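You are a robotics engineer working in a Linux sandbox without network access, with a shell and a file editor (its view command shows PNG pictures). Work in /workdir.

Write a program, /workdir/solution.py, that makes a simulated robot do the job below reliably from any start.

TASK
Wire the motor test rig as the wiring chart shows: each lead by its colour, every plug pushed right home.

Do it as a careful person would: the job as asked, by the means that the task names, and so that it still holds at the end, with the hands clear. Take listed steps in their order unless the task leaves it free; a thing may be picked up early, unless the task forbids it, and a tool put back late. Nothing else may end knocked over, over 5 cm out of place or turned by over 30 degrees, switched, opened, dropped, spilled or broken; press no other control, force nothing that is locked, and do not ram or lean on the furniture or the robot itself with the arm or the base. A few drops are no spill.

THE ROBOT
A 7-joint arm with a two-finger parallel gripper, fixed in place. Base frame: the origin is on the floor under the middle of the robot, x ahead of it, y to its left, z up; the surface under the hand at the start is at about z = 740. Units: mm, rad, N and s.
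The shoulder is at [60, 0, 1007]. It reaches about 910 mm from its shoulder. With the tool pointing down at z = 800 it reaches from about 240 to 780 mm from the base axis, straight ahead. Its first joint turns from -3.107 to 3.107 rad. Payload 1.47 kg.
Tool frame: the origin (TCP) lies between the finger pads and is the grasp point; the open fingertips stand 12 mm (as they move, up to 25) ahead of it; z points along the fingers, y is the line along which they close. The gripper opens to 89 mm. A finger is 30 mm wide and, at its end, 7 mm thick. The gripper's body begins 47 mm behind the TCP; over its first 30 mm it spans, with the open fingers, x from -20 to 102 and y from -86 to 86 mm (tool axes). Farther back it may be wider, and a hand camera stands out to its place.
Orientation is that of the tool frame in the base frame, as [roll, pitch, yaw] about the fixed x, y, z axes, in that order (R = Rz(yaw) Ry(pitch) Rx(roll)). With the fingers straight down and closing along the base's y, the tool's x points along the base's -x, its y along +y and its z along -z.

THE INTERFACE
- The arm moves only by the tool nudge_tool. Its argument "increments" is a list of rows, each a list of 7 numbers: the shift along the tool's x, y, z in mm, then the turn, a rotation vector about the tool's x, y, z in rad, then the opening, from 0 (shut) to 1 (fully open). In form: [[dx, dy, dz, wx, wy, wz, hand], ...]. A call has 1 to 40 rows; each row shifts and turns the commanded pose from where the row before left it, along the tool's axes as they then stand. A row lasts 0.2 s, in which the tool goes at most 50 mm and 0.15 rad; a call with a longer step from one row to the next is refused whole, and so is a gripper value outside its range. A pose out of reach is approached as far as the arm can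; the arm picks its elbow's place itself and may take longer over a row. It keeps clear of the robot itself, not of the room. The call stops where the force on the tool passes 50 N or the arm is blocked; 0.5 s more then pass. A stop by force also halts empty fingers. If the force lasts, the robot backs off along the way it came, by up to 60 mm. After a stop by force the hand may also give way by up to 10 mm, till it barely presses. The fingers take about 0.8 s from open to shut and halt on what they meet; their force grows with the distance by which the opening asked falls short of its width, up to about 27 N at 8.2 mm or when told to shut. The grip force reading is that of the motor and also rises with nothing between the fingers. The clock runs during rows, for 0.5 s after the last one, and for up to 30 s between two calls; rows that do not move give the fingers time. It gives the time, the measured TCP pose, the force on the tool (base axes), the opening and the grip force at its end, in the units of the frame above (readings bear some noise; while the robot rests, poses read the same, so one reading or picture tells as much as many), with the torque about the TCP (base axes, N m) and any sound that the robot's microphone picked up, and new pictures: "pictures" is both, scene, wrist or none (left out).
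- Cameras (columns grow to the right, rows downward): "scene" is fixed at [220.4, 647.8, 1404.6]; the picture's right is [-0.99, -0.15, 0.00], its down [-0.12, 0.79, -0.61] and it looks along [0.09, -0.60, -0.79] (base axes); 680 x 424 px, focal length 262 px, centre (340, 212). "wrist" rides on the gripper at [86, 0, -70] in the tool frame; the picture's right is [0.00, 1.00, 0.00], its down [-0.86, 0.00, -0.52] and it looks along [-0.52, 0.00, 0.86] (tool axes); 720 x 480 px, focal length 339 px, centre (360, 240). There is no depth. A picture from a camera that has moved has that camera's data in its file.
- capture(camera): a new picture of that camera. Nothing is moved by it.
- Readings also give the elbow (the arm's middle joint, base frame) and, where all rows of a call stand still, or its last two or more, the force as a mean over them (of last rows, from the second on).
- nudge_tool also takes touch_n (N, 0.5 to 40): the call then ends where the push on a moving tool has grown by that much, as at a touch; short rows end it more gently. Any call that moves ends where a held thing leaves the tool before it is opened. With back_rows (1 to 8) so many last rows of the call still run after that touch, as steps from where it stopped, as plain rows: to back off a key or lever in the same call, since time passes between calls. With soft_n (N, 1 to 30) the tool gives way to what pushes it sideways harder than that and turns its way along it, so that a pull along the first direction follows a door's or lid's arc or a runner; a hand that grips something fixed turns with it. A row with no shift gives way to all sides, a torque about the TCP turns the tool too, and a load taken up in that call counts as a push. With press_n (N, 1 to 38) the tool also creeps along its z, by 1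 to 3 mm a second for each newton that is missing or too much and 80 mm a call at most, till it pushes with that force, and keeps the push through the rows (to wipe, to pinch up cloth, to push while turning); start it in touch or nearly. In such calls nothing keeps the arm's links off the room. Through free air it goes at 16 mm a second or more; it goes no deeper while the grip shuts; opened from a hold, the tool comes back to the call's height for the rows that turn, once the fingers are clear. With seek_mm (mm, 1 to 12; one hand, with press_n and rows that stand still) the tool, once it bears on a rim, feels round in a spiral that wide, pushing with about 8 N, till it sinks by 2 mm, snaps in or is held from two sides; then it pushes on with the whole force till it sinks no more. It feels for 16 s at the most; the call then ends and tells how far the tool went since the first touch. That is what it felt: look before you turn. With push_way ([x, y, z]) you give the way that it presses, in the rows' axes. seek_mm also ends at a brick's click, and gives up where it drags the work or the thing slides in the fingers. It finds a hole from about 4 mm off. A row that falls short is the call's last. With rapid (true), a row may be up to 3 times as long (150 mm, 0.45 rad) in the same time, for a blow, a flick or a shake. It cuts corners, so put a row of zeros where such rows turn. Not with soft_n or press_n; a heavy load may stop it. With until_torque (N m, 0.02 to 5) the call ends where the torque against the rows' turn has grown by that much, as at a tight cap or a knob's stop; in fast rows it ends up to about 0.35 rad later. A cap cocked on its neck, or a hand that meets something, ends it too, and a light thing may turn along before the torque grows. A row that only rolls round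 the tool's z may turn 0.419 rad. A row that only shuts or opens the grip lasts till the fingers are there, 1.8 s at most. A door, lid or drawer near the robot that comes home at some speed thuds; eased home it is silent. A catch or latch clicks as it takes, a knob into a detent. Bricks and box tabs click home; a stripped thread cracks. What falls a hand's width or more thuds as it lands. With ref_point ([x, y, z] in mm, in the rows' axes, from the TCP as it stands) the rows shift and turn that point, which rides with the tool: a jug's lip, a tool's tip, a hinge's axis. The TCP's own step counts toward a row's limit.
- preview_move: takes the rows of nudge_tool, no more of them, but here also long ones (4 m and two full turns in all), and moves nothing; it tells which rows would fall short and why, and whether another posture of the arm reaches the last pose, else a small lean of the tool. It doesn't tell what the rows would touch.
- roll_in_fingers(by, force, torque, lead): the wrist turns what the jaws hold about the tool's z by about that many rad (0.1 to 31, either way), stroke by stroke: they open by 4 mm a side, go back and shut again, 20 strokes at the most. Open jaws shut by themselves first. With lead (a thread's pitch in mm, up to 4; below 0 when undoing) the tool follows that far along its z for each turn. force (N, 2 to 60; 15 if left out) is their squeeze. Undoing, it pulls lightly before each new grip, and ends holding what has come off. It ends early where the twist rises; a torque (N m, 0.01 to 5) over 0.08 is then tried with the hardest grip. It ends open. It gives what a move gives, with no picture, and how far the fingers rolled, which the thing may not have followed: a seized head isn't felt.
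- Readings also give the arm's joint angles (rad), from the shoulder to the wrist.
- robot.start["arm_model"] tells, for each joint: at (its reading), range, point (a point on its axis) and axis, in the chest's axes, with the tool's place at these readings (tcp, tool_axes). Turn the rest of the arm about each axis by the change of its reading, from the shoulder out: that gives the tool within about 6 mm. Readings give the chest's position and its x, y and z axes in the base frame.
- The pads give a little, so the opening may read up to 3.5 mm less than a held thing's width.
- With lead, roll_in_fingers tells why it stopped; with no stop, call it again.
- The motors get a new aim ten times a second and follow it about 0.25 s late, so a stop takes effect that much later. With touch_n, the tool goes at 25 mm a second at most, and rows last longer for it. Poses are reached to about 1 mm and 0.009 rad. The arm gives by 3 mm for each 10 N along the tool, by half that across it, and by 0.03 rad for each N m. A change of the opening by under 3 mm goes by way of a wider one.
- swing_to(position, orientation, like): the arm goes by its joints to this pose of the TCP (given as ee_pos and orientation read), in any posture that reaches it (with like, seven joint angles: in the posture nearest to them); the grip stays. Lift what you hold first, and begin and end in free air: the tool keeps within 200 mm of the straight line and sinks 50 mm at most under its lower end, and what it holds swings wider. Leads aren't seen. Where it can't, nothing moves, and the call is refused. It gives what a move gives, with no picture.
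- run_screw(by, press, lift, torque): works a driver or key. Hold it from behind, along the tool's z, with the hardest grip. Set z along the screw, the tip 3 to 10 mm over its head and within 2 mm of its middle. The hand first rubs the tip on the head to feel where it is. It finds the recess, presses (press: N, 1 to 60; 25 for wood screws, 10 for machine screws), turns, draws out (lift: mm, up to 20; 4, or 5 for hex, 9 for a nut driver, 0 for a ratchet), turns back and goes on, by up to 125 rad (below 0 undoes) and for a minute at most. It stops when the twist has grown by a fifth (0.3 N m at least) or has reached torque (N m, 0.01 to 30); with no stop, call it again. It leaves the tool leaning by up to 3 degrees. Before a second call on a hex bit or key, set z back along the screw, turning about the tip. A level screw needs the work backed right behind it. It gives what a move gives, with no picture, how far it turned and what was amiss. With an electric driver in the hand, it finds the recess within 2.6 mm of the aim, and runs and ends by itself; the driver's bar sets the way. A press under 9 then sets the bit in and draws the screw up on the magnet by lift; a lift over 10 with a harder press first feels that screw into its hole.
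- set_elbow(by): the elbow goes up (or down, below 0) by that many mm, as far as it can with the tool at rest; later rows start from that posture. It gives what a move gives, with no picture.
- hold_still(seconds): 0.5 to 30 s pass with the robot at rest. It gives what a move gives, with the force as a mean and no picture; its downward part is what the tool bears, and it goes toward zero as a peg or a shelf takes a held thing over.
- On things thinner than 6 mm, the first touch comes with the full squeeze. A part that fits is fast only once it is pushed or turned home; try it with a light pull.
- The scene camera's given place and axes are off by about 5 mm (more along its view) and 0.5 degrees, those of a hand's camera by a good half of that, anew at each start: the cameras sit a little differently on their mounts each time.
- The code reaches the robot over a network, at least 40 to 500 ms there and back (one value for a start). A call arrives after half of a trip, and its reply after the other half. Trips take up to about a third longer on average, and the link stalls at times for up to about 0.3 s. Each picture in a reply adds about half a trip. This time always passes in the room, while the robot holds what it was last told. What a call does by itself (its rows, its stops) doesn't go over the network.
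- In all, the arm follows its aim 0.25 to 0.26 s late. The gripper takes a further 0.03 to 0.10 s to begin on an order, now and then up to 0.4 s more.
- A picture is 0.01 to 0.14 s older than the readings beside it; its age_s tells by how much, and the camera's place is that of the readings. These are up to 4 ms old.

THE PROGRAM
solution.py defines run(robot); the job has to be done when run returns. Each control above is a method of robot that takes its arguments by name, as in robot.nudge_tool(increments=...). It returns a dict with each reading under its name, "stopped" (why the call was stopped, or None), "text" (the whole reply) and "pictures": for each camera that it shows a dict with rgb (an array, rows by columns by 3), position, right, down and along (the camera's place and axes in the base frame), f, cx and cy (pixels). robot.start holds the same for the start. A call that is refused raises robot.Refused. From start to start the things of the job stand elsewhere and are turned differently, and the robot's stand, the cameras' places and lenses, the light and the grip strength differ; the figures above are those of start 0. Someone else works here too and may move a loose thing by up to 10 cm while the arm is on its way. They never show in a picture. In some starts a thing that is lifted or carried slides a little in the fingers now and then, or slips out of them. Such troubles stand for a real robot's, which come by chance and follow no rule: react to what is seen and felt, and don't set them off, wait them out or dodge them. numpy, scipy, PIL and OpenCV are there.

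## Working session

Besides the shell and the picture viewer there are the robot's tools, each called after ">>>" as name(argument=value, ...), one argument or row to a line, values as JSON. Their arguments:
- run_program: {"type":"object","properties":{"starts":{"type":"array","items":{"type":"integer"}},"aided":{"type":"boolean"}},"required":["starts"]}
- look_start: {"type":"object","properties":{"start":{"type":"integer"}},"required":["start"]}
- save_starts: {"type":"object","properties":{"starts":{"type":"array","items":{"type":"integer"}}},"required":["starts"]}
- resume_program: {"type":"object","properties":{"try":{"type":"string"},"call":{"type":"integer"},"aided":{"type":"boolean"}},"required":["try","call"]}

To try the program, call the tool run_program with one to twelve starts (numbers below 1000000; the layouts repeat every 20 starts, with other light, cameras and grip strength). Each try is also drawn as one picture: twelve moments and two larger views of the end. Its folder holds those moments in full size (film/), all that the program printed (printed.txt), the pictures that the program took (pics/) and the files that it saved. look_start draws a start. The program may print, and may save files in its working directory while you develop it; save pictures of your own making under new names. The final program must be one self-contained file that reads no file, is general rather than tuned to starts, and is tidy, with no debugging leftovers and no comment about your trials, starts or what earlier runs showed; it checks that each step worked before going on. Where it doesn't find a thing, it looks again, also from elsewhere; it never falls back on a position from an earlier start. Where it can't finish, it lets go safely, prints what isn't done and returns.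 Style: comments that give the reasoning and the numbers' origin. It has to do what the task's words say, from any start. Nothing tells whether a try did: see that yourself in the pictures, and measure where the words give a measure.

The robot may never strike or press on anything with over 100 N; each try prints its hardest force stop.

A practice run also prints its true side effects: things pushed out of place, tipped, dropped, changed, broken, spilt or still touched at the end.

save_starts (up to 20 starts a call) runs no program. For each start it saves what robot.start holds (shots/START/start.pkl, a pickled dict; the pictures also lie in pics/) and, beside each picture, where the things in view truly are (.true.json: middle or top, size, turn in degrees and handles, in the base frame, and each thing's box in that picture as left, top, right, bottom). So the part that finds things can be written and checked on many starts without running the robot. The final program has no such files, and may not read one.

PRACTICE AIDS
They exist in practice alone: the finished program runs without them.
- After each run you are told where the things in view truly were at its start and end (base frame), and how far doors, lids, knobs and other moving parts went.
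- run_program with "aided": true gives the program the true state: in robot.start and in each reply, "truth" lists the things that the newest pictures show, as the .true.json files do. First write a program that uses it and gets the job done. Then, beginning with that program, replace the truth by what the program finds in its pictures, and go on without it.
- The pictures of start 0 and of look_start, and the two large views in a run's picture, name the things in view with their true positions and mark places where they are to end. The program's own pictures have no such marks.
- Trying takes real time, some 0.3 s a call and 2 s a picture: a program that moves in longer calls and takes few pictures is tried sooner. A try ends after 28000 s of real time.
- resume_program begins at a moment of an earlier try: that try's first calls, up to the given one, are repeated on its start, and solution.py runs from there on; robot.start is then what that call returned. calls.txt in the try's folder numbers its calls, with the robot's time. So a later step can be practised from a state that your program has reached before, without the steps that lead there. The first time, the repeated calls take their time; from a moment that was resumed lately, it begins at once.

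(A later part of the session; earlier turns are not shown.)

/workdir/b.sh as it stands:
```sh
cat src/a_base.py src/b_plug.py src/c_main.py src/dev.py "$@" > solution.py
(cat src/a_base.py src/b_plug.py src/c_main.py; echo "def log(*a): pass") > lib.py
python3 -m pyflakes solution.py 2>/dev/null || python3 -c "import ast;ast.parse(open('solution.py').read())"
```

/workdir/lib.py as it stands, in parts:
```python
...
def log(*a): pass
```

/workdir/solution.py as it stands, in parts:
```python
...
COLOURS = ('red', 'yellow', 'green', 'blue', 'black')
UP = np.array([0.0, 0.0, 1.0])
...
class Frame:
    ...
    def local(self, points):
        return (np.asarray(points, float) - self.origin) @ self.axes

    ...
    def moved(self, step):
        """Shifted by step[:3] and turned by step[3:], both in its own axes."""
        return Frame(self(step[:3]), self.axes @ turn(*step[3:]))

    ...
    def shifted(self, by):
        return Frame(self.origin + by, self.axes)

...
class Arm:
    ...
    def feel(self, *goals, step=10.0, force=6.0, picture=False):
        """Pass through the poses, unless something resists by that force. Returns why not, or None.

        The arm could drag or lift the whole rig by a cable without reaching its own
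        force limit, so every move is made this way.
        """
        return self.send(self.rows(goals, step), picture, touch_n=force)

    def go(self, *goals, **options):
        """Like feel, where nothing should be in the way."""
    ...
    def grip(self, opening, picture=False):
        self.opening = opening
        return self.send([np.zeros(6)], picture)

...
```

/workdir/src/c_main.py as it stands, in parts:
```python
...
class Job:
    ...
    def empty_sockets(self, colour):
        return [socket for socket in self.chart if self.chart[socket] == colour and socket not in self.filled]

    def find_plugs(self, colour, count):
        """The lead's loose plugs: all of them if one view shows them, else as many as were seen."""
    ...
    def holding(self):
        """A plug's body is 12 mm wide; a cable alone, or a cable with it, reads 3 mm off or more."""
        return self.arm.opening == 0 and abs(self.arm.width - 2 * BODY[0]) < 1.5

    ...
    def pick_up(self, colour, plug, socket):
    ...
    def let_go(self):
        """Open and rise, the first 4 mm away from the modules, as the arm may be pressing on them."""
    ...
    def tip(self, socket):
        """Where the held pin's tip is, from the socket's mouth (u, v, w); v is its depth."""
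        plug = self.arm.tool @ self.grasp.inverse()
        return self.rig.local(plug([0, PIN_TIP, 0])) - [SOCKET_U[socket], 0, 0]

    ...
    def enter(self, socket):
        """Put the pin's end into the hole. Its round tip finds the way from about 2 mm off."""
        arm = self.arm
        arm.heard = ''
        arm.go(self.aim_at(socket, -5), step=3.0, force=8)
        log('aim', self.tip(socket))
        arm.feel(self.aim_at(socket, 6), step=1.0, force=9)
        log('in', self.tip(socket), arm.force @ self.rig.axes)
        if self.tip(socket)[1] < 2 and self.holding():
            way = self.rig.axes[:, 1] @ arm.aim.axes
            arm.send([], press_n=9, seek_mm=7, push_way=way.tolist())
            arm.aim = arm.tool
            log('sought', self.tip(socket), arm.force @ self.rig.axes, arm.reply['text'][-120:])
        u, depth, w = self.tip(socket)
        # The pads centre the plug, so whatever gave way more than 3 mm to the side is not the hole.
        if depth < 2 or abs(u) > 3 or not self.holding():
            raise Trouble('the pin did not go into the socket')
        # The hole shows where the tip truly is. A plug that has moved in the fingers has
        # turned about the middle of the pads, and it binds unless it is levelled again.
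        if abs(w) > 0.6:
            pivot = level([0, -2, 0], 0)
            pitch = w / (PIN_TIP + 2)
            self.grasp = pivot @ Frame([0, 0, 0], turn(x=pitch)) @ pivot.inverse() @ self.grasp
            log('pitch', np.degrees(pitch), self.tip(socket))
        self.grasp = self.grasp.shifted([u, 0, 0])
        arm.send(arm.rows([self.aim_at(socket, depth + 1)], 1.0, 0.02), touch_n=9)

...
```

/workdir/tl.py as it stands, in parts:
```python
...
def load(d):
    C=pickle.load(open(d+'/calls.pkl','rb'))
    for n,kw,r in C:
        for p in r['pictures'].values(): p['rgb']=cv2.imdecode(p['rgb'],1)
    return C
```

>>> run_program(
  starts=[23,30,36,21,29,22,12,17],
  aided=true,
)

```text
start 23: the program ran to its end; ended at 1104 s after 408 calls; force stops 0; side effects: none; picture: runs/021_start23/film.png
truly, at the start (base frame, mm): red test lead middle [250.0, 307.0, 755.0]; red test plug middle [296.0, 398.0, 758.0], turned -45.0 degrees; red test plug middle [341.0, 353.0, 758.0], turned -45.0 degrees; yellow test lead middle [155.0, 403.0, 755.0]; yellow test plug middle [201.0, 494.0, 758.0], turned -45.0 degrees; yellow test plug middle [246.0, 448.0, 758.0], turned -45.0 degrees; green test lead middle [441.0, 116.0, 755.0]; green test plug middle [487.0, 207.0, 758.0], turned -45.0 degrees; green test plug middle [532.0, 161.0, 758.0], turned -45.0 degrees; blue test lead middle [537.0, 20.0, 755.0]; blue test plug middle [582.0, 111.0, 758.0], turned -45.0 degrees; blue test plug middle [627.0, 66.0, 758.0], turned -45.0 degrees; black test lead middle [345.0, 211.0, 755.0]; black test plug middle [391.0, 302.0, 758.0], turned -45.0 degrees; black test plug middle [437.0, 257.0, 758.0], turned -45.0 degrees; wiring chart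 middle [579.0, 452.0, 887.0], turned -45.0 degrees
truly, at the end (base frame, mm): red test lead middle [309.0, 340.0, 773.0]; red test plug middle [360.0, 419.0, 794.0], turned -45.0 degrees; red test plug middle [389.0, 391.0, 794.0], turned -45.0 degrees; yellow test lead middle [343.0, 328.0, 791.0]; yellow test plug middle [444.0, 336.0, 794.0], turned -45.0 degrees; yellow test plug middle [334.0, 446.0, 794.0], turned -45.0 degrees; green test lead middle [445.0, 202.0, 775.0]; green test plug middle [470.0, 309.0, 794.0], turned -45.0 degrees; green test plug middle [554.0, 225.0, 794.0], turned -45.0 degrees; blue test lead middle [490.0, 174.0, 779.0]; blue test plug middle [580.0, 198.0, 794.0], turned -45.0 degrees; blue test plug middle [526.0, 254.0, 794.0], turned -45.0 degrees; black test lead middle [385.0, 266.0, 773.0]; black test plug middle [415.0, 364.0, 794.0], turned -45.0 degrees; black test plug middle [499.0, 281.0, 794.0], turned -45.0 degrees; motor test rig middle [412.0, 278.0, 801.0], turned -45.0 degrees
wire plug yellow: DROP.
The yellow plug was not taken: a cable is in the way of the fingers.
The yellow plug was not taken: a cable is in the way of the fingers.
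wire plug blue: DROP.
The blue plug was not taken: the plug lies too near the modules.
The blue plug was not taken: the plug lies too near the modules.
All ten plugs are home.

start 30: the program ran to its end; ended at 945 s after 343 calls; force stops 0; side effects: none; picture: runs/021_start30/film.png
truly, at the start (base frame, mm): red test lead middle [352.0, 160.0, 755.0]; red test plug middle [449.0, 193.0, 758.0], turned -90.0 degrees; red test plug middle [449.0, 129.0, 758.0], turned -90.0 degrees; yellow test lead middle [352.0, 296.0, 755.0]; yellow test plug middle [448.0, 328.0, 758.0], turned -90.0 degrees; yellow test plug middle [449.0, 264.0, 758.0], turned -90.0 degrees; green test lead middle [353.0, -109.0, 755.0]; green test plug middle [450.0, -77.0, 758.0], turned -90.0 degrees; green test plug middle [450.0, -141.0, 758.0], turned -90.0 degrees; blue test lead middle [354.0, -245.0, 755.0]; blue test plug middle [451.0, -212.0, 758.0], turned -90.0 degrees; blue test plug middle [451.0, -276.0, 758.0], turned -90.0 degrees; black test lead middle [353.0, 26.0, 755.0]; black test plug middle [450.0, 58.0, 758.0], turned -90.0 degrees; black test plug middle [450.0, -6.0, 758.0], turned -90.0 degrees; light switch rocker middle [734.0, 250.0, 1193.0], turned to 7.0 degrees (shut -7.0, open 7.0)
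truly, at the end (base frame, mm): red test lead middle [417.0, 142.0, 773.0]; red test plug middle [510.0, 163.0, 794.0], turned -90.0 degrees; red test plug middle [510.0, 123.0, 794.0], turned -90.0 degrees; yellow test lead middle [428.0, 122.0, 789.0]; yellow test plug middle [510.0, 45.0, 794.0], turned -90.0 degrees; yellow test plug middle [510.0, 201.0, 794.0], turned -89.0 degrees; green test lead middle [418.0, -52.0, 774.0]; green test plug middle [510.0, 7.0, 794.0], turned -90.0 degrees; green test plug middle [511.0, -111.0, 794.0], turned -90.0 degrees; blue test lead middle [430.0, -104.0, 777.0]; blue test plug middle [511.0, -149.0, 794.0], turned -90.0 degrees; blue test plug middle [511.0, -71.0, 794.0], turned -90.0 degrees; black test lead middle [418.0, 26.0, 773.0]; black test plug middle [510.0, 85.0, 794.0], turned -90.0 degrees; black test plug middle [511.0, -33.0, 794.0], turned -90.0 degrees; motor test rig middle [447.0, 26.0, 801.0], turned -90.0 degrees
truly, parts that move: light switch rocker turns from -7 (shut) to 7 (open) degrees: 7 at the start, 7 to 7 on the way, 7 at the end
wire plug yellow: DROP.
The yellow plug was not taken: from close by, no plug was seen to lie in that place.
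wire plug blue: DROP.
The blue plug was not taken: the plug lies too near the modules.
All ten plugs are home.

start 36: the program ran to its end; ended at 969 s after 358 calls; force stops 0; side effects: none; picture: runs/021_start36/film.png
truly, at the start (base frame, mm): red test lead middle [340.0, 439.0, 755.0]; red test plug middle [386.0, 531.0, 758.0], turned -45.0 degrees; red test plug middle [431.0, 485.0, 758.0], turned -45.0 degrees; yellow test lead middle [245.0, 535.0, 755.0]; yellow test plug middle [290.0, 626.0, 758.0], turned -45.0 degrees; yellow test plug middle [336.0, 581.0, 758.0], turned -45.0 degrees; green test lead middle [531.0, 249.0, 755.0]; green test plug middle [577.0, 340.0, 758.0], turned -45.0 degrees; green test plug middle [622.0, 295.0, 758.0], turned -45.0 degrees; blue test lead middle [627.0, 153.0, 755.0]; blue test plug middle [672.0, 244.0, 758.0], turned -45.0 degrees; blue test plug middle [718.0, 199.0, 758.0], turned -45.0 degrees; black test lead middle [436.0, 344.0, 755.0]; black test plug middle [481.0, 435.0, 758.0], turned -45.0 degrees; black test plug middle [527.0, 390.0, 758.0], turned -45.0 degrees
truly, at the end (base frame, mm): red test lead middle [410.0, 464.0, 779.0]; red test plug middle [450.0, 552.0, 794.0], turned -45.0 degrees; red test plug middle [478.0, 524.0, 794.0], turned -45.0 degrees; yellow test lead middle [416.0, 467.0, 781.0]; yellow test plug middle [533.0, 469.0, 794.0], turned -46.0 degrees; yellow test plug middle [423.0, 579.0, 794.0], turned -44.0 degrees; green test lead middle [536.0, 334.0, 774.0]; green test plug middle [560.0, 442.0, 794.0], turned -45.0 degrees; green test plug middle [644.0, 359.0, 794.0], turned -45.0 degrees; blue test lead middle [582.0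, 306.0, 777.0]; blue test plug middle [671.0, 332.0, 794.0], turned -45.0 degrees; blue test plug middle [616.0, 387.0, 794.0], turned -45.0 degrees; black test lead middle [481.0, 390.0, 773.0]; black test plug middle [505.0, 497.0, 794.0], turned -45.0 degrees; black test plug middle [589.0, 414.0, 794.0], turned -45.0 degrees; motor test rig middle [502.0, 411.0, 801.0], turned -45.0 degrees
wire plug yellow: DROP.
The yellow plug was not taken: the plug lies too near the modules.
The yellow plug was not taken: the plug lies too near the modules.
wire plug blue: DROP.
The blue plug was not taken: the plug lies too near the modules.
All ten plugs are home.

start 21: the program ran to its end; ended at 903 s after 339 calls; force stops 0; side effects: none; picture: runs/021_start21/film.png
truly, at the start (base frame, mm): red test lead middle [135.0, 434.0, 755.0]; red test plug middle [179.0, 525.0, 758.0], turned -45.0 degrees; red test plug middle [225.0, 480.0, 758.0], turned -45.0 degrees; yellow test lead middle [38.0, 528.0, 755.0]; yellow test plug middle [83.0, 620.0, 758.0], turned -45.0 degrees; yellow test plug middle [129.0, 575.0, 758.0], turned -45.0 degrees; green test lead middle [327.0, 244.0, 755.0]; green test plug middle [372.0, 336.0, 758.0], turned -45.0 degrees; green test plug middle [418.0, 291.0, 758.0], turned -45.0 degrees; blue test lead middle [424.0, 150.0, 755.0]; blue test plug middle [468.0, 241.0, 758.0], turned -45.0 degrees; blue test plug middle [514.0, 196.0, 758.0], turned -45.0 degrees; black test lead middle [231.0, 339.0, 755.0]; black test plug middle [276.0, 430.0, 758.0], turned -45.0 degrees; black test plug middle [321.0, 385.0, 758.0], turned -45.0 degrees; motor test rig middle [296.0, 406.0, 801.0], turned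 -45.0 degrees
truly, at the end (base frame, mm): red test lead middle [193.0, 467.0, 773.0]; red test plug middle [243.0, 547.0, 794.0], turned -45.0 degrees; red test plug middle [272.0, 519.0, 794.0], turned -45.0 degrees; yellow test lead middle [215.0, 460.0, 789.0]; yellow test plug middle [327.0, 465.0, 794.0], turned -45.0 degrees; yellow test plug middle [216.0, 574.0, 794.0], turned -44.0 degrees; green test lead middle [331.0, 330.0, 774.0]; green test plug middle [355.0, 438.0, 794.0], turned -44.0 degrees; green test plug middle [439.0, 355.0, 794.0], turned -45.0 degrees; blue test lead middle [377.0, 302.0, 777.0]; blue test plug middle [466.0, 329.0, 794.0], turned -45.0 degrees; blue test plug middle [410.0, 383.0, 794.0], turned -44.0 degrees; black test lead middle [276.0, 385.0, 773.0]; black test plug middle [299.0, 493.0, 794.0], turned -44.0 degrees; black test plug middle [383.0, 410.0, 794.0], turned -45.0 degrees; motor test rig middle [297.0, 406.0, 801.0], turned -45.0 degrees
wire plug blue: DROP.
The blue plug was not taken: the plug lies too near the modules.
wire plug yellow: DROP.
The yellow plug was not taken: the plug lies too near the modules.
All ten plugs are home.

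start 29: the program ran to its end; ended at 1023 s after 376 calls; force stops 0; side effects: none; picture: runs/021_start29/film.png
truly, at the start (base frame, mm): red test lead middle [389.0, 389.0, 755.0]; red test plug middle [434.0, 480.0, 758.0], turned -44.0 degrees; red test plug middle [479.0, 435.0, 758.0], turned -44.0 degrees; yellow test lead middle [293.0, 483.0, 755.0]; yellow test plug middle [337.0, 575.0, 758.0], turned -44.0 degrees; yellow test plug middle [383.0, 530.0, 758.0], turned -44.0 degrees; green test lead middle [582.0, 200.0, 755.0]; green test plug middle [627.0, 291.0, 758.0], turned -44.0 degrees; green test plug middle [672.0, 246.0, 758.0], turned -44.0 degrees; blue test lead middle [679.0, 105.0, 755.0]; blue test plug middle [723.0, 197.0, 758.0], turned -44.0 degrees; blue test plug middle [769.0, 152.0, 758.0], turned -44.0 degrees; black test lead middle [485.0, 294.0, 755.0]; black test plug middle [530.0, 386.0, 758.0], turned -44.0 degrees; black test plug middle [576.0, 341.0, 758.0], turned -44.0 degrees
truly, at the end (base frame, mm): red test lead middle [448.0, 421.0, 773.0]; red test plug middle [498.0, 503.0, 794.0], turned -44.0 degrees; red test plug middle [526.0, 475.0, 794.0], turned -44.0 degrees; yellow test lead middle [467.0, 417.0, 787.0]; yellow test plug middle [582.0, 420.0, 794.0], turned -45.0 degrees; yellow test plug middle [470.0, 529.0, 794.0], turned -44.0 degrees; green test lead middle [586.0, 286.0, 773.0]; green test plug middle [609.0, 393.0, 794.0], turned -44.0 degrees; green test plug middle [693.0, 311.0, 794.0], turned -45.0 degrees; blue test lead middle [630.0, 260.0, 776.0]; blue test plug middle [720.0, 284.0, 794.0], turned -45.0 degrees; blue test plug middle [665.0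, 339.0, 794.0], turned -45.0 degrees; black test lead middle [531.0, 341.0, 773.0]; black test plug middle [553.0, 448.0, 794.0], turned -44.0 degrees; black test plug middle [638.0, 365.0, 794.0], turned -45.0 degrees; motor test rig middle [551.0, 362.0, 801.0], turned -44.0 degrees
wire plug yellow: DROP.
The yellow plug was not taken: stopped in row 9: the force on the tool changed by as much as was asked; the commanded pose now lies on the row's line, as far along as the tool got.
wire plug blue: DROP.
The blue plug was not taken: the plug lies too near the modules.
wire plug blue: the plug did not go home.
All ten plugs are home.

start 22: the program ran to its end; ended at 1109 s after 388 calls; force stops 0; side effects: none; picture: runs/021_start22/film.png
truly, at the start (base frame, mm): red test lead middle [291.0, 496.0, 755.0]; red test plug middle [337.0, 587.0, 758.0], turned -45.0 degrees; red test plug middle [382.0, 542.0, 758.0], turned -45.0 degrees; yellow test lead middle [195.0, 591.0, 755.0]; yellow test plug middle [241.0, 682.0, 758.0], turned -45.0 degrees; yellow test plug middle [286.0, 637.0, 758.0], turned -45.0 degrees; green test lead middle [482.0, 305.0, 755.0]; green test plug middle [527.0, 396.0, 758.0], turned -45.0 degrees; green test plug middle [573.0, 351.0, 758.0], turned -45.0 degrees; blue test lead middle [578.0, 209.0, 755.0]; blue test plug middle [623.0, 300.0, 758.0], turned -45.0 degrees; blue test plug middle [668.0, 255.0, 758.0], turned -45.0 degrees; black test lead middle [386.0, 400.0, 755.0]; black test plug middle [432.0, 491.0, 758.0], turned -45.0 degrees; black test plug middle [477.0, 446.0, 758.0], turned -45.0 degrees; motor test rig middle [453.0, 467.0, 801.0], turned -45.0 degrees
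truly, at the end (base frame, mm): red test lead middle [347.0, 531.0, 773.0]; red test plug middle [401.0, 609.0, 794.0], turned -45.0 degrees; red test plug middle [429.0, 580.0, 794.0], turned -45.0 degrees; yellow test lead middle [376.0, 522.0, 786.0]; yellow test plug middle [484.0, 525.0, 794.0], turned -45.0 degrees; yellow test plug middle [374.0, 635.0, 794.0], turned -45.0 degrees; green test lead middle [486.0, 392.0, 773.0]; green test plug middle [511.0, 498.0, 794.0], turned -45.0 degrees; green test plug middle [594.0, 415.0, 794.0], turned -45.0 degrees; blue test lead middle [537.0, 355.0, 782.0]; blue test plug middle [621.0, 388.0, 794.0], turned -45.0 degrees; blue test plug middle [566.0, 443.0, 794.0], turned -45.0 degrees; black test lead middle [432.0, 446.0, 773.0]; black test plug middle [456.0, 553.0, 794.0], turned -45.0 degrees; black test plug middle [539.0, 470.0, 794.0], turned -45.0 degrees; motor test rig middle [453.0, 467.0, 801.0], turned -45.0 degrees
wire plug blue: DROP.
The blue plug was not taken: the plug lies too near the modules.
wire plug yellow: DROP.
The yellow plug was not taken: the plug lies too near the modules.
The yellow plug was not taken: the plug lies too near the modules.
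All ten plugs are home.

start 12: the program ran to its end; ended at 1109 s after 353 calls; force stops 0; side effects: none; picture: runs/021_start12/film.png
truly, at the start (base frame, mm): red test lead middle [190.0, 370.0, 755.0]; red test plug middle [235.0, 461.0, 758.0], turned -45.0 degrees; red test plug middle [280.0, 416.0, 758.0], turned -45.0 degrees; yellow test lead middle [94.0, 465.0, 755.0]; yellow test plug middle [139.0, 556.0, 758.0], turned -45.0 degrees; yellow test plug middle [184.0, 511.0, 758.0], turned -45.0 degrees; green test lead middle [382.0, 180.0, 755.0]; green test plug middle [427.0, 271.0, 758.0], turned -45.0 degrees; green test plug middle [472.0, 226.0, 758.0], turned -45.0 degrees; blue test lead middle [478.0, 85.0, 755.0]; blue test plug middle [523.0, 176.0, 758.0], turned -45.0 degrees; blue test plug middle [568.0, 131.0, 758.0], turned -45.0 degrees; black test lead middle [286.0, 275.0, 755.0]; black test plug middle [331.0, 366.0, 758.0], turned -45.0 degrees; black test plug middle [376.0, 321.0, 758.0], turned -45.0 degrees; motor test rig middle [352.0, 342.0, 801.0], turned -45.0 degrees
truly, at the end (base frame, mm): red test lead middle [248.0, 403.0, 773.0]; red test plug middle [299.0, 483.0, 794.0], turned -45.0 degrees; red test plug middle [327.0, 455.0, 794.0], turned -45.0 degrees; yellow test lead middle [271.0, 396.0, 787.0]; yellow test plug middle [383.0, 401.0, 794.0], turned -45.0 degrees; yellow test plug middle [272.0, 510.0, 794.0], turned -44.0 degrees; green test lead middle [386.0, 266.0, 774.0]; green test plug middle [410.0, 374.0, 794.0], turned -45.0 degrees; green test plug middle [494.0, 291.0, 794.0], turned -45.0 degrees; blue test lead middle [432.0, 238.0, 778.0]; blue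 test plug middle [521.0, 264.0, 794.0], turned -45.0 degrees; blue test plug middle [465.0, 319.0, 794.0], turned -45.0 degrees; black test lead middle [331.0, 321.0, 773.0]; black test plug middle [354.0, 429.0, 794.0], turned -44.0 degrees; black test plug middle [438.0, 346.0, 794.0], turned -45.0 degrees; motor test rig middle [352.0, 342.0, 801.0], turned -45.0 degrees
truly, parts that move: light switch rocker turns from -7 (shut) to 7 (open) degrees: 7 at the start, 7 to 7 on the way, 7 at the end
wire plug yellow: DROP.
The yellow plug was not taken: the plug lies too near the modules.
wire plug blue: DROP.
The blue plug was not taken: the plug lies too near the modules.
All ten plugs are home.

start 17: the program ran to its end; ended at 1007 s after 371 calls; force stops 0; side effects: none; picture: runs/021_start17/film.png
truly, at the start (base frame, mm): red test lead middle [291.0, 425.0, 755.0]; red test plug middle [337.0, 516.0, 758.0], turned -45.0 degrees; red test plug middle [382.0, 471.0, 758.0], turned -45.0 degrees; yellow test lead middle [195.0, 521.0, 755.0]; yellow test plug middle [241.0, 612.0, 758.0], turned -45.0 degrees; yellow test plug middle [286.0, 566.0, 758.0], turned -45.0 degrees; green test lead middle [482.0, 234.0, 755.0]; green test plug middle [527.0, 325.0, 758.0], turned -45.0 degrees; green test plug middle [573.0, 280.0, 758.0], turned -45.0 degrees; blue test lead middle [578.0, 139.0, 755.0]; blue test plug middle [623.0, 230.0, 758.0], turned -45.0 degrees; blue test plug middle [668.0, 185.0, 758.0], turned -45.0 degrees; black test lead middle [386.0, 330.0, 755.0]; black test plug middle [432.0, 421.0, 758.0], turned -45.0 degrees; black test plug middle [477.0, 375.0, 758.0], turned -45.0 degrees
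truly, at the end (base frame, mm): red test lead middle [364.0, 449.0, 777.0]; red test plug middle [401.0, 538.0, 794.0], turned -45.0 degrees; red test plug middle [429.0, 509.0, 794.0], turned -45.0 degrees; yellow test lead middle [370.0, 456.0, 779.0]; yellow test plug middle [484.0, 454.0, 794.0], turned -45.0 degrees; yellow test plug middle [374.0, 564.0, 794.0], turned -45.0 degrees; green test lead middle [487.0, 320.0, 775.0]; green test plug middle [511.0, 427.0, 794.0], turned -45.0 degrees; green test plug middle [594.0, 344.0, 794.0], turned -45.0 degrees; blue test lead middle [533.0, 291.0, 778.0]; blue test plug middle [621.0, 317.0, 794.0], turned -45.0 degrees; blue test plug middle [566.0, 372.0, 794.0], turned -45.0 degrees; black test lead middle [433.0, 375.0, 773.0]; black test plug middle [456.0, 483.0, 794.0], turned -45.0 degrees; black test plug middle [539.0, 399.0, 794.0], turned -45.0 degrees; motor test rig middle [453.0, 396.0, 801.0], turned -45.0 degrees
wire plug blue: DROP.
The blue plug was not taken: the plug lies too near the modules.
wire plug yellow: DROP.
The yellow plug was not taken: the plug lies too near the modules.
The yellow plug was not taken: the plug lies too near the modules.
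All ten plugs are home.
```

```bash
cd /workdir; python3 ev.py runs/021_start* | cut -c1-150; n=$(grep -n "did not go home" runs/021_start29/log.txt | cut -d: -f1); sed -n "$((n-42)),$((n+1))p" runs/021_start29/log.txt | sed 's/ q \[[^]]*\]//' | grep -v "preview\|labels\|shift" | cut -c1-150
```

```text
runs/021_start12 plugs 6
runs/021_start17 rig moved [0. 0. 0.] v [ 0.5 -0.2 -0.1 -0.3 -0.1  0.1  0.1  0.   0.6 -0. ]
runs/021_start21 rig moved [1. 0. 0.] v [-0.3  0.  -0.   0.1  0.3 -0.1  0.2 -0.4  0.4 -0.1]
runs/021_start22 rig moved [0. 0. 0.] v [ 0.6 -0.1 -0.  -0.2 -0.   0.1  0.1  0.  -0.1  0. ]
runs/021_start23 rig moved [0. 0. 0.] v [-0.6  0.2  0.4  0.1 -0.3 -0.1 -0.7  0.6 -0.4  0.5]
runs/021_start29 rig moved [0. 1. 0.] v [ 0.5  0.1  0.1 -0.6 -0.3 -0.  -0.4  0.4 -0.3  0. ]
runs/021_start30 rig moved [0. 0. 0.] v [ 0.1 -0.1 -0.4  0.2 -0.5  0.1 -0.1  0.2 -0.2  0.4]
runs/021_start36 rig moved [0. 1. 0.] v [ 0.1 -0.  -0.2  0.2 -0.4  0.  -0.1  0.1 -0.1  0.2]
# 300 nudge t 830.1 13 [705.0, 179.4, 836.6] F [0.28, -0.04, 0.13] w 27.5 PIC  
close [237.62 -90.47 -36.  ] 0.68 0.96
    truth close [174.89 -11.56  -0.91] 0 90 tool [-83.37  60.87  48.21]
    truth close [237.83 -88.5  -34.91] 1 81 tool [-3.2  -0.64 76.97]
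    clutter 0.0
# 301 nudge t 833.3 11 [704.8, 179.5, 793.4] F [0.19, 0.1, -0.07] w 27.5   
# 302 nudge t 835.6 9 [705.2, 178.9, 781.8] F [-0.13, 0.44, 0.08] w 27.5   
# 303 nudge t 837.2 3 [705.2, 179.0, 782.0] F [0.07, 0.25, 0.56] w 12.0 PIC  
held [ 0.   -6.38 23.09]
    truth closed [174.89 -11.56  -0.91] 0 90 tool [-86.58  61.93  -7.51]
    truth closed [237.83 -88.5  -34.91] 0 81 tool [-7.1   0.09 22.43]
# 304 nudge t 841.0 16 [704.6, 179.3, 851.6] F [-0.07, 0.27, 0.01] w 12.0   
# 305 nudge t 848.0 32 [633.5, 308.5, 851.5] F [-0.01, 0.07, -0.43] w 12.0 PIC  
# 306 nudge t 850.5 9 [639.5, 314.6, 817.2] F [-0.18, 0.17, 0.22] w 12.0 PIC  
    truth before [174.89 -11.56  -0.91] -1 90 tool [-33.21 -78.87  25.14]
    truth before [ 96.15 -38.42   0.09] -1 81 tool [-6.45 -0.13 22.6 ]
# 307 nudge t 852.2 5 [645.1, 319.1, 817.5] F [0.25, -0.35, -0.23] w 12.0   
aim [-0.13 -4.7  -0.62]
# 308 nudge t 855.1 13 [650.2, 323.7, 818.6] F [-0.7, -0.7, 1.1] w 12.0   stopped in row 12: the force on the tool changed by as much as was ask
in [0.22 2.11 0.41] [-0.01 -0.99  1.1 ]
# 309 nudge t 856.5 4 [650.3, 323.6, 818.3] F [-4.09, -1.75, 2.81] w 12.0   
# 310 nudge t 858.5 16 [650.6, 323.6, 818.6] F [-2.5, -0.9, 1.9] w 12.0   stopped in row 7: the force on the tool changed by as much as was aske
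home [0.32 2.39 0.51] [-1.15 -2.39  1.9 ] 
# 311 nudge t 859.6 3 [650.5, 323.7, 818.4] F [-3.32, -2.8, 2.71] w 12.0   
home [0.32 2.48 0.45] [-0.41 -4.32  2.71] 
# 312 nudge t 860.8 3 [650.7, 323.7, 818.5] F [-5.75, -4.12, 3.56] w 12.0   
home [0.41 2.58 0.48] [-1.22 -6.97  3.56] 
# 313 nudge t 862.0 3 [650.8, 323.9, 818.5] F [-8.52, -5.09, 4.39] w 12.0   
home [0.27 2.77 0.45] [-2.51 -9.6   4.39] 
# 314 nudge t 863.1 3 [651.0, 324.0, 818.7] F [-10.61, -6.59, 5.7] w 12.0   
home [0.3  2.89 0.51] [ -2.95 -12.14   5.7 ] 
# 315 nudge t 864.3 3 [651.1, 324.1, 818.8] F [-10.38, -7.4, 5.38] w 12.0   
home [0.42 3.03 0.61] [ -2.22 -12.55   5.38] 
# 316 nudge t 866.6 9 [640.6, 314.2, 817.5] F [0.07, -0.09, -0.38] w 12.0   
# 317 nudge t 870.0 14 [635.0, 308.8, 851.9] F [-0.17, -0.05, -0.29] w 12.0   
# 318 nudge t 878.6 40 [689.4, 205.2, 849.9] F [-0.1, 0.3, -0.1] w 12.0   
# 319 nudge t 881.5 12 [702.9, 178.7, 849.2] F [-0.12, -0.01, -0.12] w 12.0   
# 320 nudge t 887.3 26 [703.2, 178.5, 781.4] F [-1.67, -0.4, 3.52] w 12.0   
# 321 nudge t 888.7 3 [703.3, 178.7, 778.8] F [-0.57, -0.24, 0.53] w 21.9   
# 322 nudge t 894.2 14 [699.3, 176.1, 890.1] F [-0.47, -0.12, 0.41] w 21.9   
TROUBLE the plug did not go home
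# 323 nudge t 900.8 17 [609.7, 210.4, 992.3] F [-0.11, -0.37, 0.28] w 28.0   
```

```bash
cd /workdir && python3 - <<'E'
import glob,re,numpy as np
np.set_printoptions(suppress=True,precision=1,linewidth=200)
I=[];
for d in glob.glob('runs/01[4569]_start*')+glob.glob('runs/021_start*'):
    L=open(d+'/log.txt').read().split('\n')
    for i,l in enumerate(L):
        if l.startswith('in ['):
            t=list(map(float,re.findall(r'-?\d+\.?\d*',l)));I.append(t)
            if t[1]<4.2:
                nxt=[x[:60] for x in L[i+1:i+30] if re.match('sought|pitch|TROUBLE|regrip',x)]
                print(d[5:],np.array(t),nxt[:2])
I=np.array(I);print(len(I),np.percentile(I[:,1],[1,3,5,10,50,90,100]))
E
```

```text
019_start2000 [ 0.2  3.8 -0.6  0.5 -3.5 -1.8] ['pitch -1.21 [ 0.2   3.82 -0.  ]']
019_start2000 [ 0.2  4.2 -0.5  0.9 -3.2  1.3] []
019_start2203 [ 0.7  3.8 -0.1  0.8 -4.2  1.3] []
016_start30 [-0.4  4.  -0.  -1.4 -3.3  0.9] []
019_start2304 [ 0.3  3.9 -0.1  1.1 -3.3  1.2] []
019_start2304 [ 0.3  3.5 -0.1 -0.4 -3.3  0.5] []
019_start2809 [-0.1  4.1 -0.1  1.3 -2.9  1.6] []
014_start114 [-0.1  3.9 -0.3  0.3 -4.3  1.2] []
014_start114 [-0.1  4.2 -0.5  1.4 -4.  -0.6] []
014_start720 [-0.2  3.9 -0.7  0.3 -3.  -1.5] ['pitch -1.27 [-0.21  3.93 -0.  ]']
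014_start720 [-0.3  4.2 -0.  -0.8 -3.6  0.8] []
014_start316 [ 0.3  4.1 -0.4  0.3 -3.8  0.3] []
014_start316 [-0.   4.1  0.1  0.6 -2.5  0.3] []
014_start316 [ 1.   0.6 -0.6 -0.9 -0.8  0.8] ['sought [0.12 9.18 0.39] [-1.63 -5.63  1.77] n: [-0.0, -0.1, ']
014_start316 [ 0.1  3.9  0.1  0.3 -2.4 -1.1] []
019_start2708 [-0.8  3.8 -0.2 -1.9 -3.6  0.9] []
014_start1023 [-0.2  4.   0.1 -0.6 -4.   1.3] []
014_start1023 [-0.1  3.9 -0.2 -0.6 -3.1  1. ] []
014_start1023 [-0.1  3.7  0.   0.2 -3.1  0.8] []
019_start22 [ 0.2  3.9 -0.1  1.6 -3.2  1.6] []
019_start3011 [ 0.2  4.  -0.   0.9 -3.6  1. ] []
019_start2101 [ 0.5  3.9 -0.3  2.5 -3.   0.7] []
019_start2101 [ 0.4  3.5 -0.7  0.7 -2.8  1.1] ['pitch -1.34 [ 0.41  3.46 -0.  ]']
019_start2101 [ 0.6  3.9 -0.   0.2 -3.6  0.8] []
019_start2101 [ 0.7  3.3 -0.6  3.4 -3.3  1.7] ['pitch -1.19 [ 0.74  3.31 -0.  ]']
014_start215 [-0.1  3.7 -0.2  0.6 -3.6  1.7] []
014_start215 [-0.   4.  -0.1  0.5 -3.3 -1.1] []
014_start215 [-0.   4.2  0.  -0.  -3.8  1.4] []
014_start215 [-0.1  4.2  0.1  2.1 -2.7  0.8] []
015_start15 [ 0.1  3.9  0.1 -0.9 -3.5 -1.2] []
015_start15 [ 0.1  4.1  0.2 -0.5 -3.3 -0.7] []
015_start15 [ 0.1  3.5 -0.1 -0.5 -3.1 -1.3] []
015_start15 [-0.4  1.3 -0.8  0.6 -1.6  1.8] ['sought [-0.14  9.42 -0.22] [ 0.75 -5.95  2.43] , 1.0]]']
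019_start2910 [ 0.4  3.6 -0.8 -1.3 -4.1  0.4] ['pitch -1.46 [ 0.42  3.63 -0.  ]']
019_start2506 [-0.9  4.1 -0.1 -1.5 -3.4  1.3] []
014_start1230 [-0.2  4.   0.1  0.  -3.2  1.2] []
014_start1230 [-0.1  4.1  0.1  0.3 -3.3  1.2] []
014_start1230 [-0.3  3.4 -0.5 -0.8 -2.8  1. ] []
016_start36 [-0.3  3.8  0.1 -0.3 -3.8 -1.1] []
016_start36 [-1.7  3.5 -0.4 -1.1 -3.3 -0. ] []
016_start36 [-1.5  3.4 -0.4 -1.1 -3.3 -0.2] []
015_start14 [-0.1  0.4  0.1 -0.8 -1.2  1.7] ['sought [-0.09 12.68  0.48] [ 0.02 -6.47  1.76] d: snap']
015_start14 [-0.   3.9  0.3  0.3 -3.8  1.1] []
015_start14 [ 0.7  2.2 -0.   1.6  0.9  1.4] []
016_start29 [-0.4  4.1  0.1 -1.1 -3.8  0.6] []
016_start29 [ 1.1  3.4 -0.2  0.6 -3.9  0.9] []
019_start2607 [ 0.3  3.9 -0.1  0.1 -3.5 -0. ] []
019_start2607 [ 0.3  0.7 -0.6 -0.6 -0.5  1.1] ['sought [ 0.11 12.33 -0.28] [-0.59 -6.71  1.41] d: snap']
016_start21 [-1.2  3.7  0.2 -1.  -3.6  0.7] []
016_start21 [-1.3  4.1  0.2 -1.8 -3.4  0.7] []
016_start21 [ 1.4  1.5 -0.   1.9  0.7  0.5] ['sought [ 1.5  12.38 -0.31] [ 1.89 -6.38  1.47] d: snap']
014_start922 [ 0.4  3.9  0.1  0.4 -3.2 -0.2] []
015_start17 [-0.3  3.9 -0.  -1.4 -3.1 -0.4] []
015_start17 [-0.3  4.2 -0.3 -1.4 -3.2  2.4] []
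016_start23 [ 0.1  3.6 -0.5  0.2 -3.1  1. ] []
016_start23 [-0.1  3.7  0.  -0.7 -3.1  0.9] []
019_start2405 [-0.3  3.6  0.3 -0.1 -3.3 -0. ] []
015_start19 [-0.7  3.9  0.1 -0.4 -3.8  0.9] []
015_start19 [-0.3  4.2  0.  -1.5 -3.5 -0.1] []
015_start16 [ 0.5  4.1 -0.   0.1 -3.4  1.1] []
015_start16 [ 0.5  1.2 -0.8  0.3  0.1  1.3] ['sought [ 0.48 12.67 -0.36] [-0.51 -6.94  0.63] d: snap']
015_start16 [ 0.2  3.9 -0.2 -0.7 -3.5  1. ] []
015_start16 [ 0.5  4.  -0.2  0.8 -2.7 -0.8] []
014_start619 [-0.   2.2 -0.4  1.2  1.8  0.6] []
014_start619 [-0.   4.1 -0.5 -1.5 -1.7  0.2] []
015_start18 [-0.3  4.   0.1  0.5 -3.4 -0.5] []
015_start18 [-0.1  3.9 -0.   1.7 -3.6 -0.6] []
015_start18 [-0.2  4.1 -0.7 -0.2 -4.2 -1.3] ['pitch -1.34 [-0.22  4.1  -0.  ]']
015_start18 [-0.5  4.2  0.2  0.5 -3.   1.1] []
014_start821 [-0.1  4.   0.3  1.1 -3.2  1.2] []
014_start821 [-0.3  3.7  0.   1.3 -3.9  1.3] []
014_start821 [ 0.   4.   0.3  0.  -3.3  0.6] []
014_start821 [-0.4  0.9 -0.4 -0.7 -0.4  1.7] ['sought [-0.07 12.23  0.07] [ 0.12 -6.87  2.1 ] .1, 1007.3]']
014_start821 [ 0.   3.8 -0.2 -1.6 -3.3 -1.3] []
014_start821 [-0.2  4.   0.  -0.5 -2.8  1. ] []
014_start1129 [ 0.5  4.  -0.4  1.3 -3.9  0.3] []
014_start1129 [ 0.7  4.1 -0.1  0.8 -3.8 -0.7] []
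014_start1129 [ 1.3  3.4 -0.8  1.2 -3.9 -0.8] ['pitch -1.52 [ 1.34  3.42 -0.  ]']
021_start21 [-0.1  3.6  0.1 -0.3 -2.5 -0.8] []
021_start21 [ 0.1  4.  -0.1 -0.6 -3.2  0.4] []
021_start17 [-0.3  3.8 -0.2 -1.3 -3.8  1. ] []
021_start22 [ 0.2  4.   0.  -0.4 -4.2  1.4] []
021_start22 [-0.2  3.8 -0.1  1.  -3.5  1.1] []
021_start22 [-0.2  4.1 -0.1  0.6 -3.6  0.7] []
021_start22 [-0.   3.3 -0.1 -1.5 -1.9 -1.8] []
021_start23 [-0.2  3.5 -0.1 -0.5 -3.6  2. ] []
021_start23 [ 0.3  1.9  0.  -1.1 -1.7  1.4] ['sought [-0.23 12.88  0.3 ] [-0.61 -7.43  1.24] d: snap']
021_start12 [ 0.6  4.1 -0.4  1.  -3.2  0.6] []
021_start12 [ 0.2  4.  -0.6  0.6 -3.3 -1. ] ['pitch -1.2 [ 0.24  4.02 -0.  ]']
021_start12 [ 0.2  3.3 -0.   2.3 -3.3 -1. ] []
021_start36 [-0.3  4.1 -0.8 -0.4 -2.6  1. ] ['pitch -1.53 [-0.28  4.08 -0.  ]']
021_start29 [ 0.2  4.1 -0.2 -0.3 -2.7  0.3] []
021_start29 [ 0.2  2.1  0.4 -0.  -1.   1.1] ['TROUBLE the plug did not go home']
021_start29 [ 0.1  2.3  0.4 -0.1 -0.4  1.2] ['regrip']
021_start30 [-0.4  3.8 -0.2 -0.9 -3.6  1.5] []
425 [1.3 3.3 3.5 3.9 4.9 5.9 6.9]
```

```bash
cd /workdir && cat src/t_off.py && python3 - <<'E'
p='src/c_main.py';s=open(p).read()
s=s.replace("if self.tip(socket)[1] < 2 and self.holding():","if self.tip(socket)[1] < 3 and self.holding():       # in the hole it gets 3.5 to 6 mm deep")
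s=s.replace("if depth < 2 or abs(u) > 3","if depth < 3 or abs(u) > 3")
open(p,'w').write(s)
E
cat > src/t_move.py <<'E'
# the harness itself displaces one lead, and loosens the grip now and then so that a plug truly slides
_S={}
def _rng(self): return _S.setdefault('rng',np.random.default_rng(int(self.robot.start['pictures']['wrist']['rgb'].sum())))
def _displace(self,colour):
    rng=_rng(self);arm=self.arm
    plugs=self.find_plugs(colour,2)
    others=[self.places[c]+s for c in COLOURS if c!=colour and self.empty_sockets(c) for s in (-32,32)]
    for _ in range(999):
        a=rng.uniform(0,6.28);d=rng.uniform(50,100)*np.array([np.cos(a),np.sin(a),0])
        P=[self.rig.local(p.origin)+d for p in plugs]
        if d[1]<(25 if abs(self.places[colour])<200 else 70) and all(abs(p[0]-o)>24 for p in P for o in others) and all(abs(p[0])>225 or p[1]<-50 for p in P): break
    log('MOVE',colour,d)
    for p in sorted(plugs,key=lambda p:-self.rig.local(p.origin)[0]*d[0]):
        p=min(self.find_plugs(colour,2),key=lambda q:np.linalg.norm(q.origin-p.origin))
        try:
            self.pick_up(colour,p,5)
            g=arm.aim;e=g.shifted(self.rig.axes@d).moved([0,0,0,0,0,rng.uniform(-.2,.2)])
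            arm.feel(g.shifted(20*UP),e.shifted(20*UP),e.shifted(1*UP),step=5.0)
        except Trouble as t: log('harness',t)
        self.let_go()
    log('MOVED')
_wl=Job.wire_lead
def _wl2(self,colour):
    rng=_rng(self)
    if 'done' not in _S and len(self.filled)>=_S.setdefault('when',2*int(rng.integers(0,3))):
        _S['done']=1
        _displace(self,str(rng.choice([c for c in COLOURS if self.empty_sockets(c)])))
    _wl(self,colour)
Job.wire_lead=_wl2
_carry=Job.carry
def _carry2(self,socket):
    rng=_rng(self)
    if _S.get('n',0)<3 and rng.random()<0.3:
        # regrip 2..5 mm higher and a little along, without telling the program
        _S['n']=_S.get('n',0)+1;arm=self.arm
        dz,dy=rng.uniform(2,5.5),rng.uniform(-3,3)
        arm.grip(22.0);arm.go(arm.aim.shifted(dz*UP+dy*self.rig.axes[:,1]),step=2.0);arm.grip(0)
        log('SLIDE',dz,dy,arm.width)
    _carry(self,socket)
Job.carry=_carry2
E
sh b.sh src/t_move.py; cat > smoke.py <<'E'
import os,tl,runpy,numpy as np
C=tl.load('runs/019_start22');os.makedirs('/tmp/smoke',exist_ok=True);os.chdir('/tmp/smoke')
class R:
    class Refused(Exception): pass
    start=C[0][2];k=0
    def __getattr__(s,n):
        def f(**kw):
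            s.k+=1
            if s.k>45 or C[s.k][0]!=n: raise SystemExit(f'ok {s.k}')
            return C[s.k][2]
        return f
runpy.run_path('/workdir/solution.py')['run'](R())
E
python3 smoke.py
```

```text
# deliberate in-hand errors: (dy, dz, pitch deg)
_ERR=[(0,0,4),(0,0,-4),(0,0,8),(0,0,-8),(0,3,0),(0,-4,0),(3,0,0),(-3,0,0),(0,0,12),(0,8,0)]+[(0,0,0)]*30
_pick=Job.pick_up
def _pick2(self,*a):
    _pick(self,*a)
    e=_ERR.pop(0); log('ERR',e)
    p=level([0,-2,0],0)
    self.grasp=(p@Frame([0,e[0],e[1]],turn(x=np.radians(e[2])))@p.inverse())@self.grasp
Job.pick_up=_pick2ok 46
```

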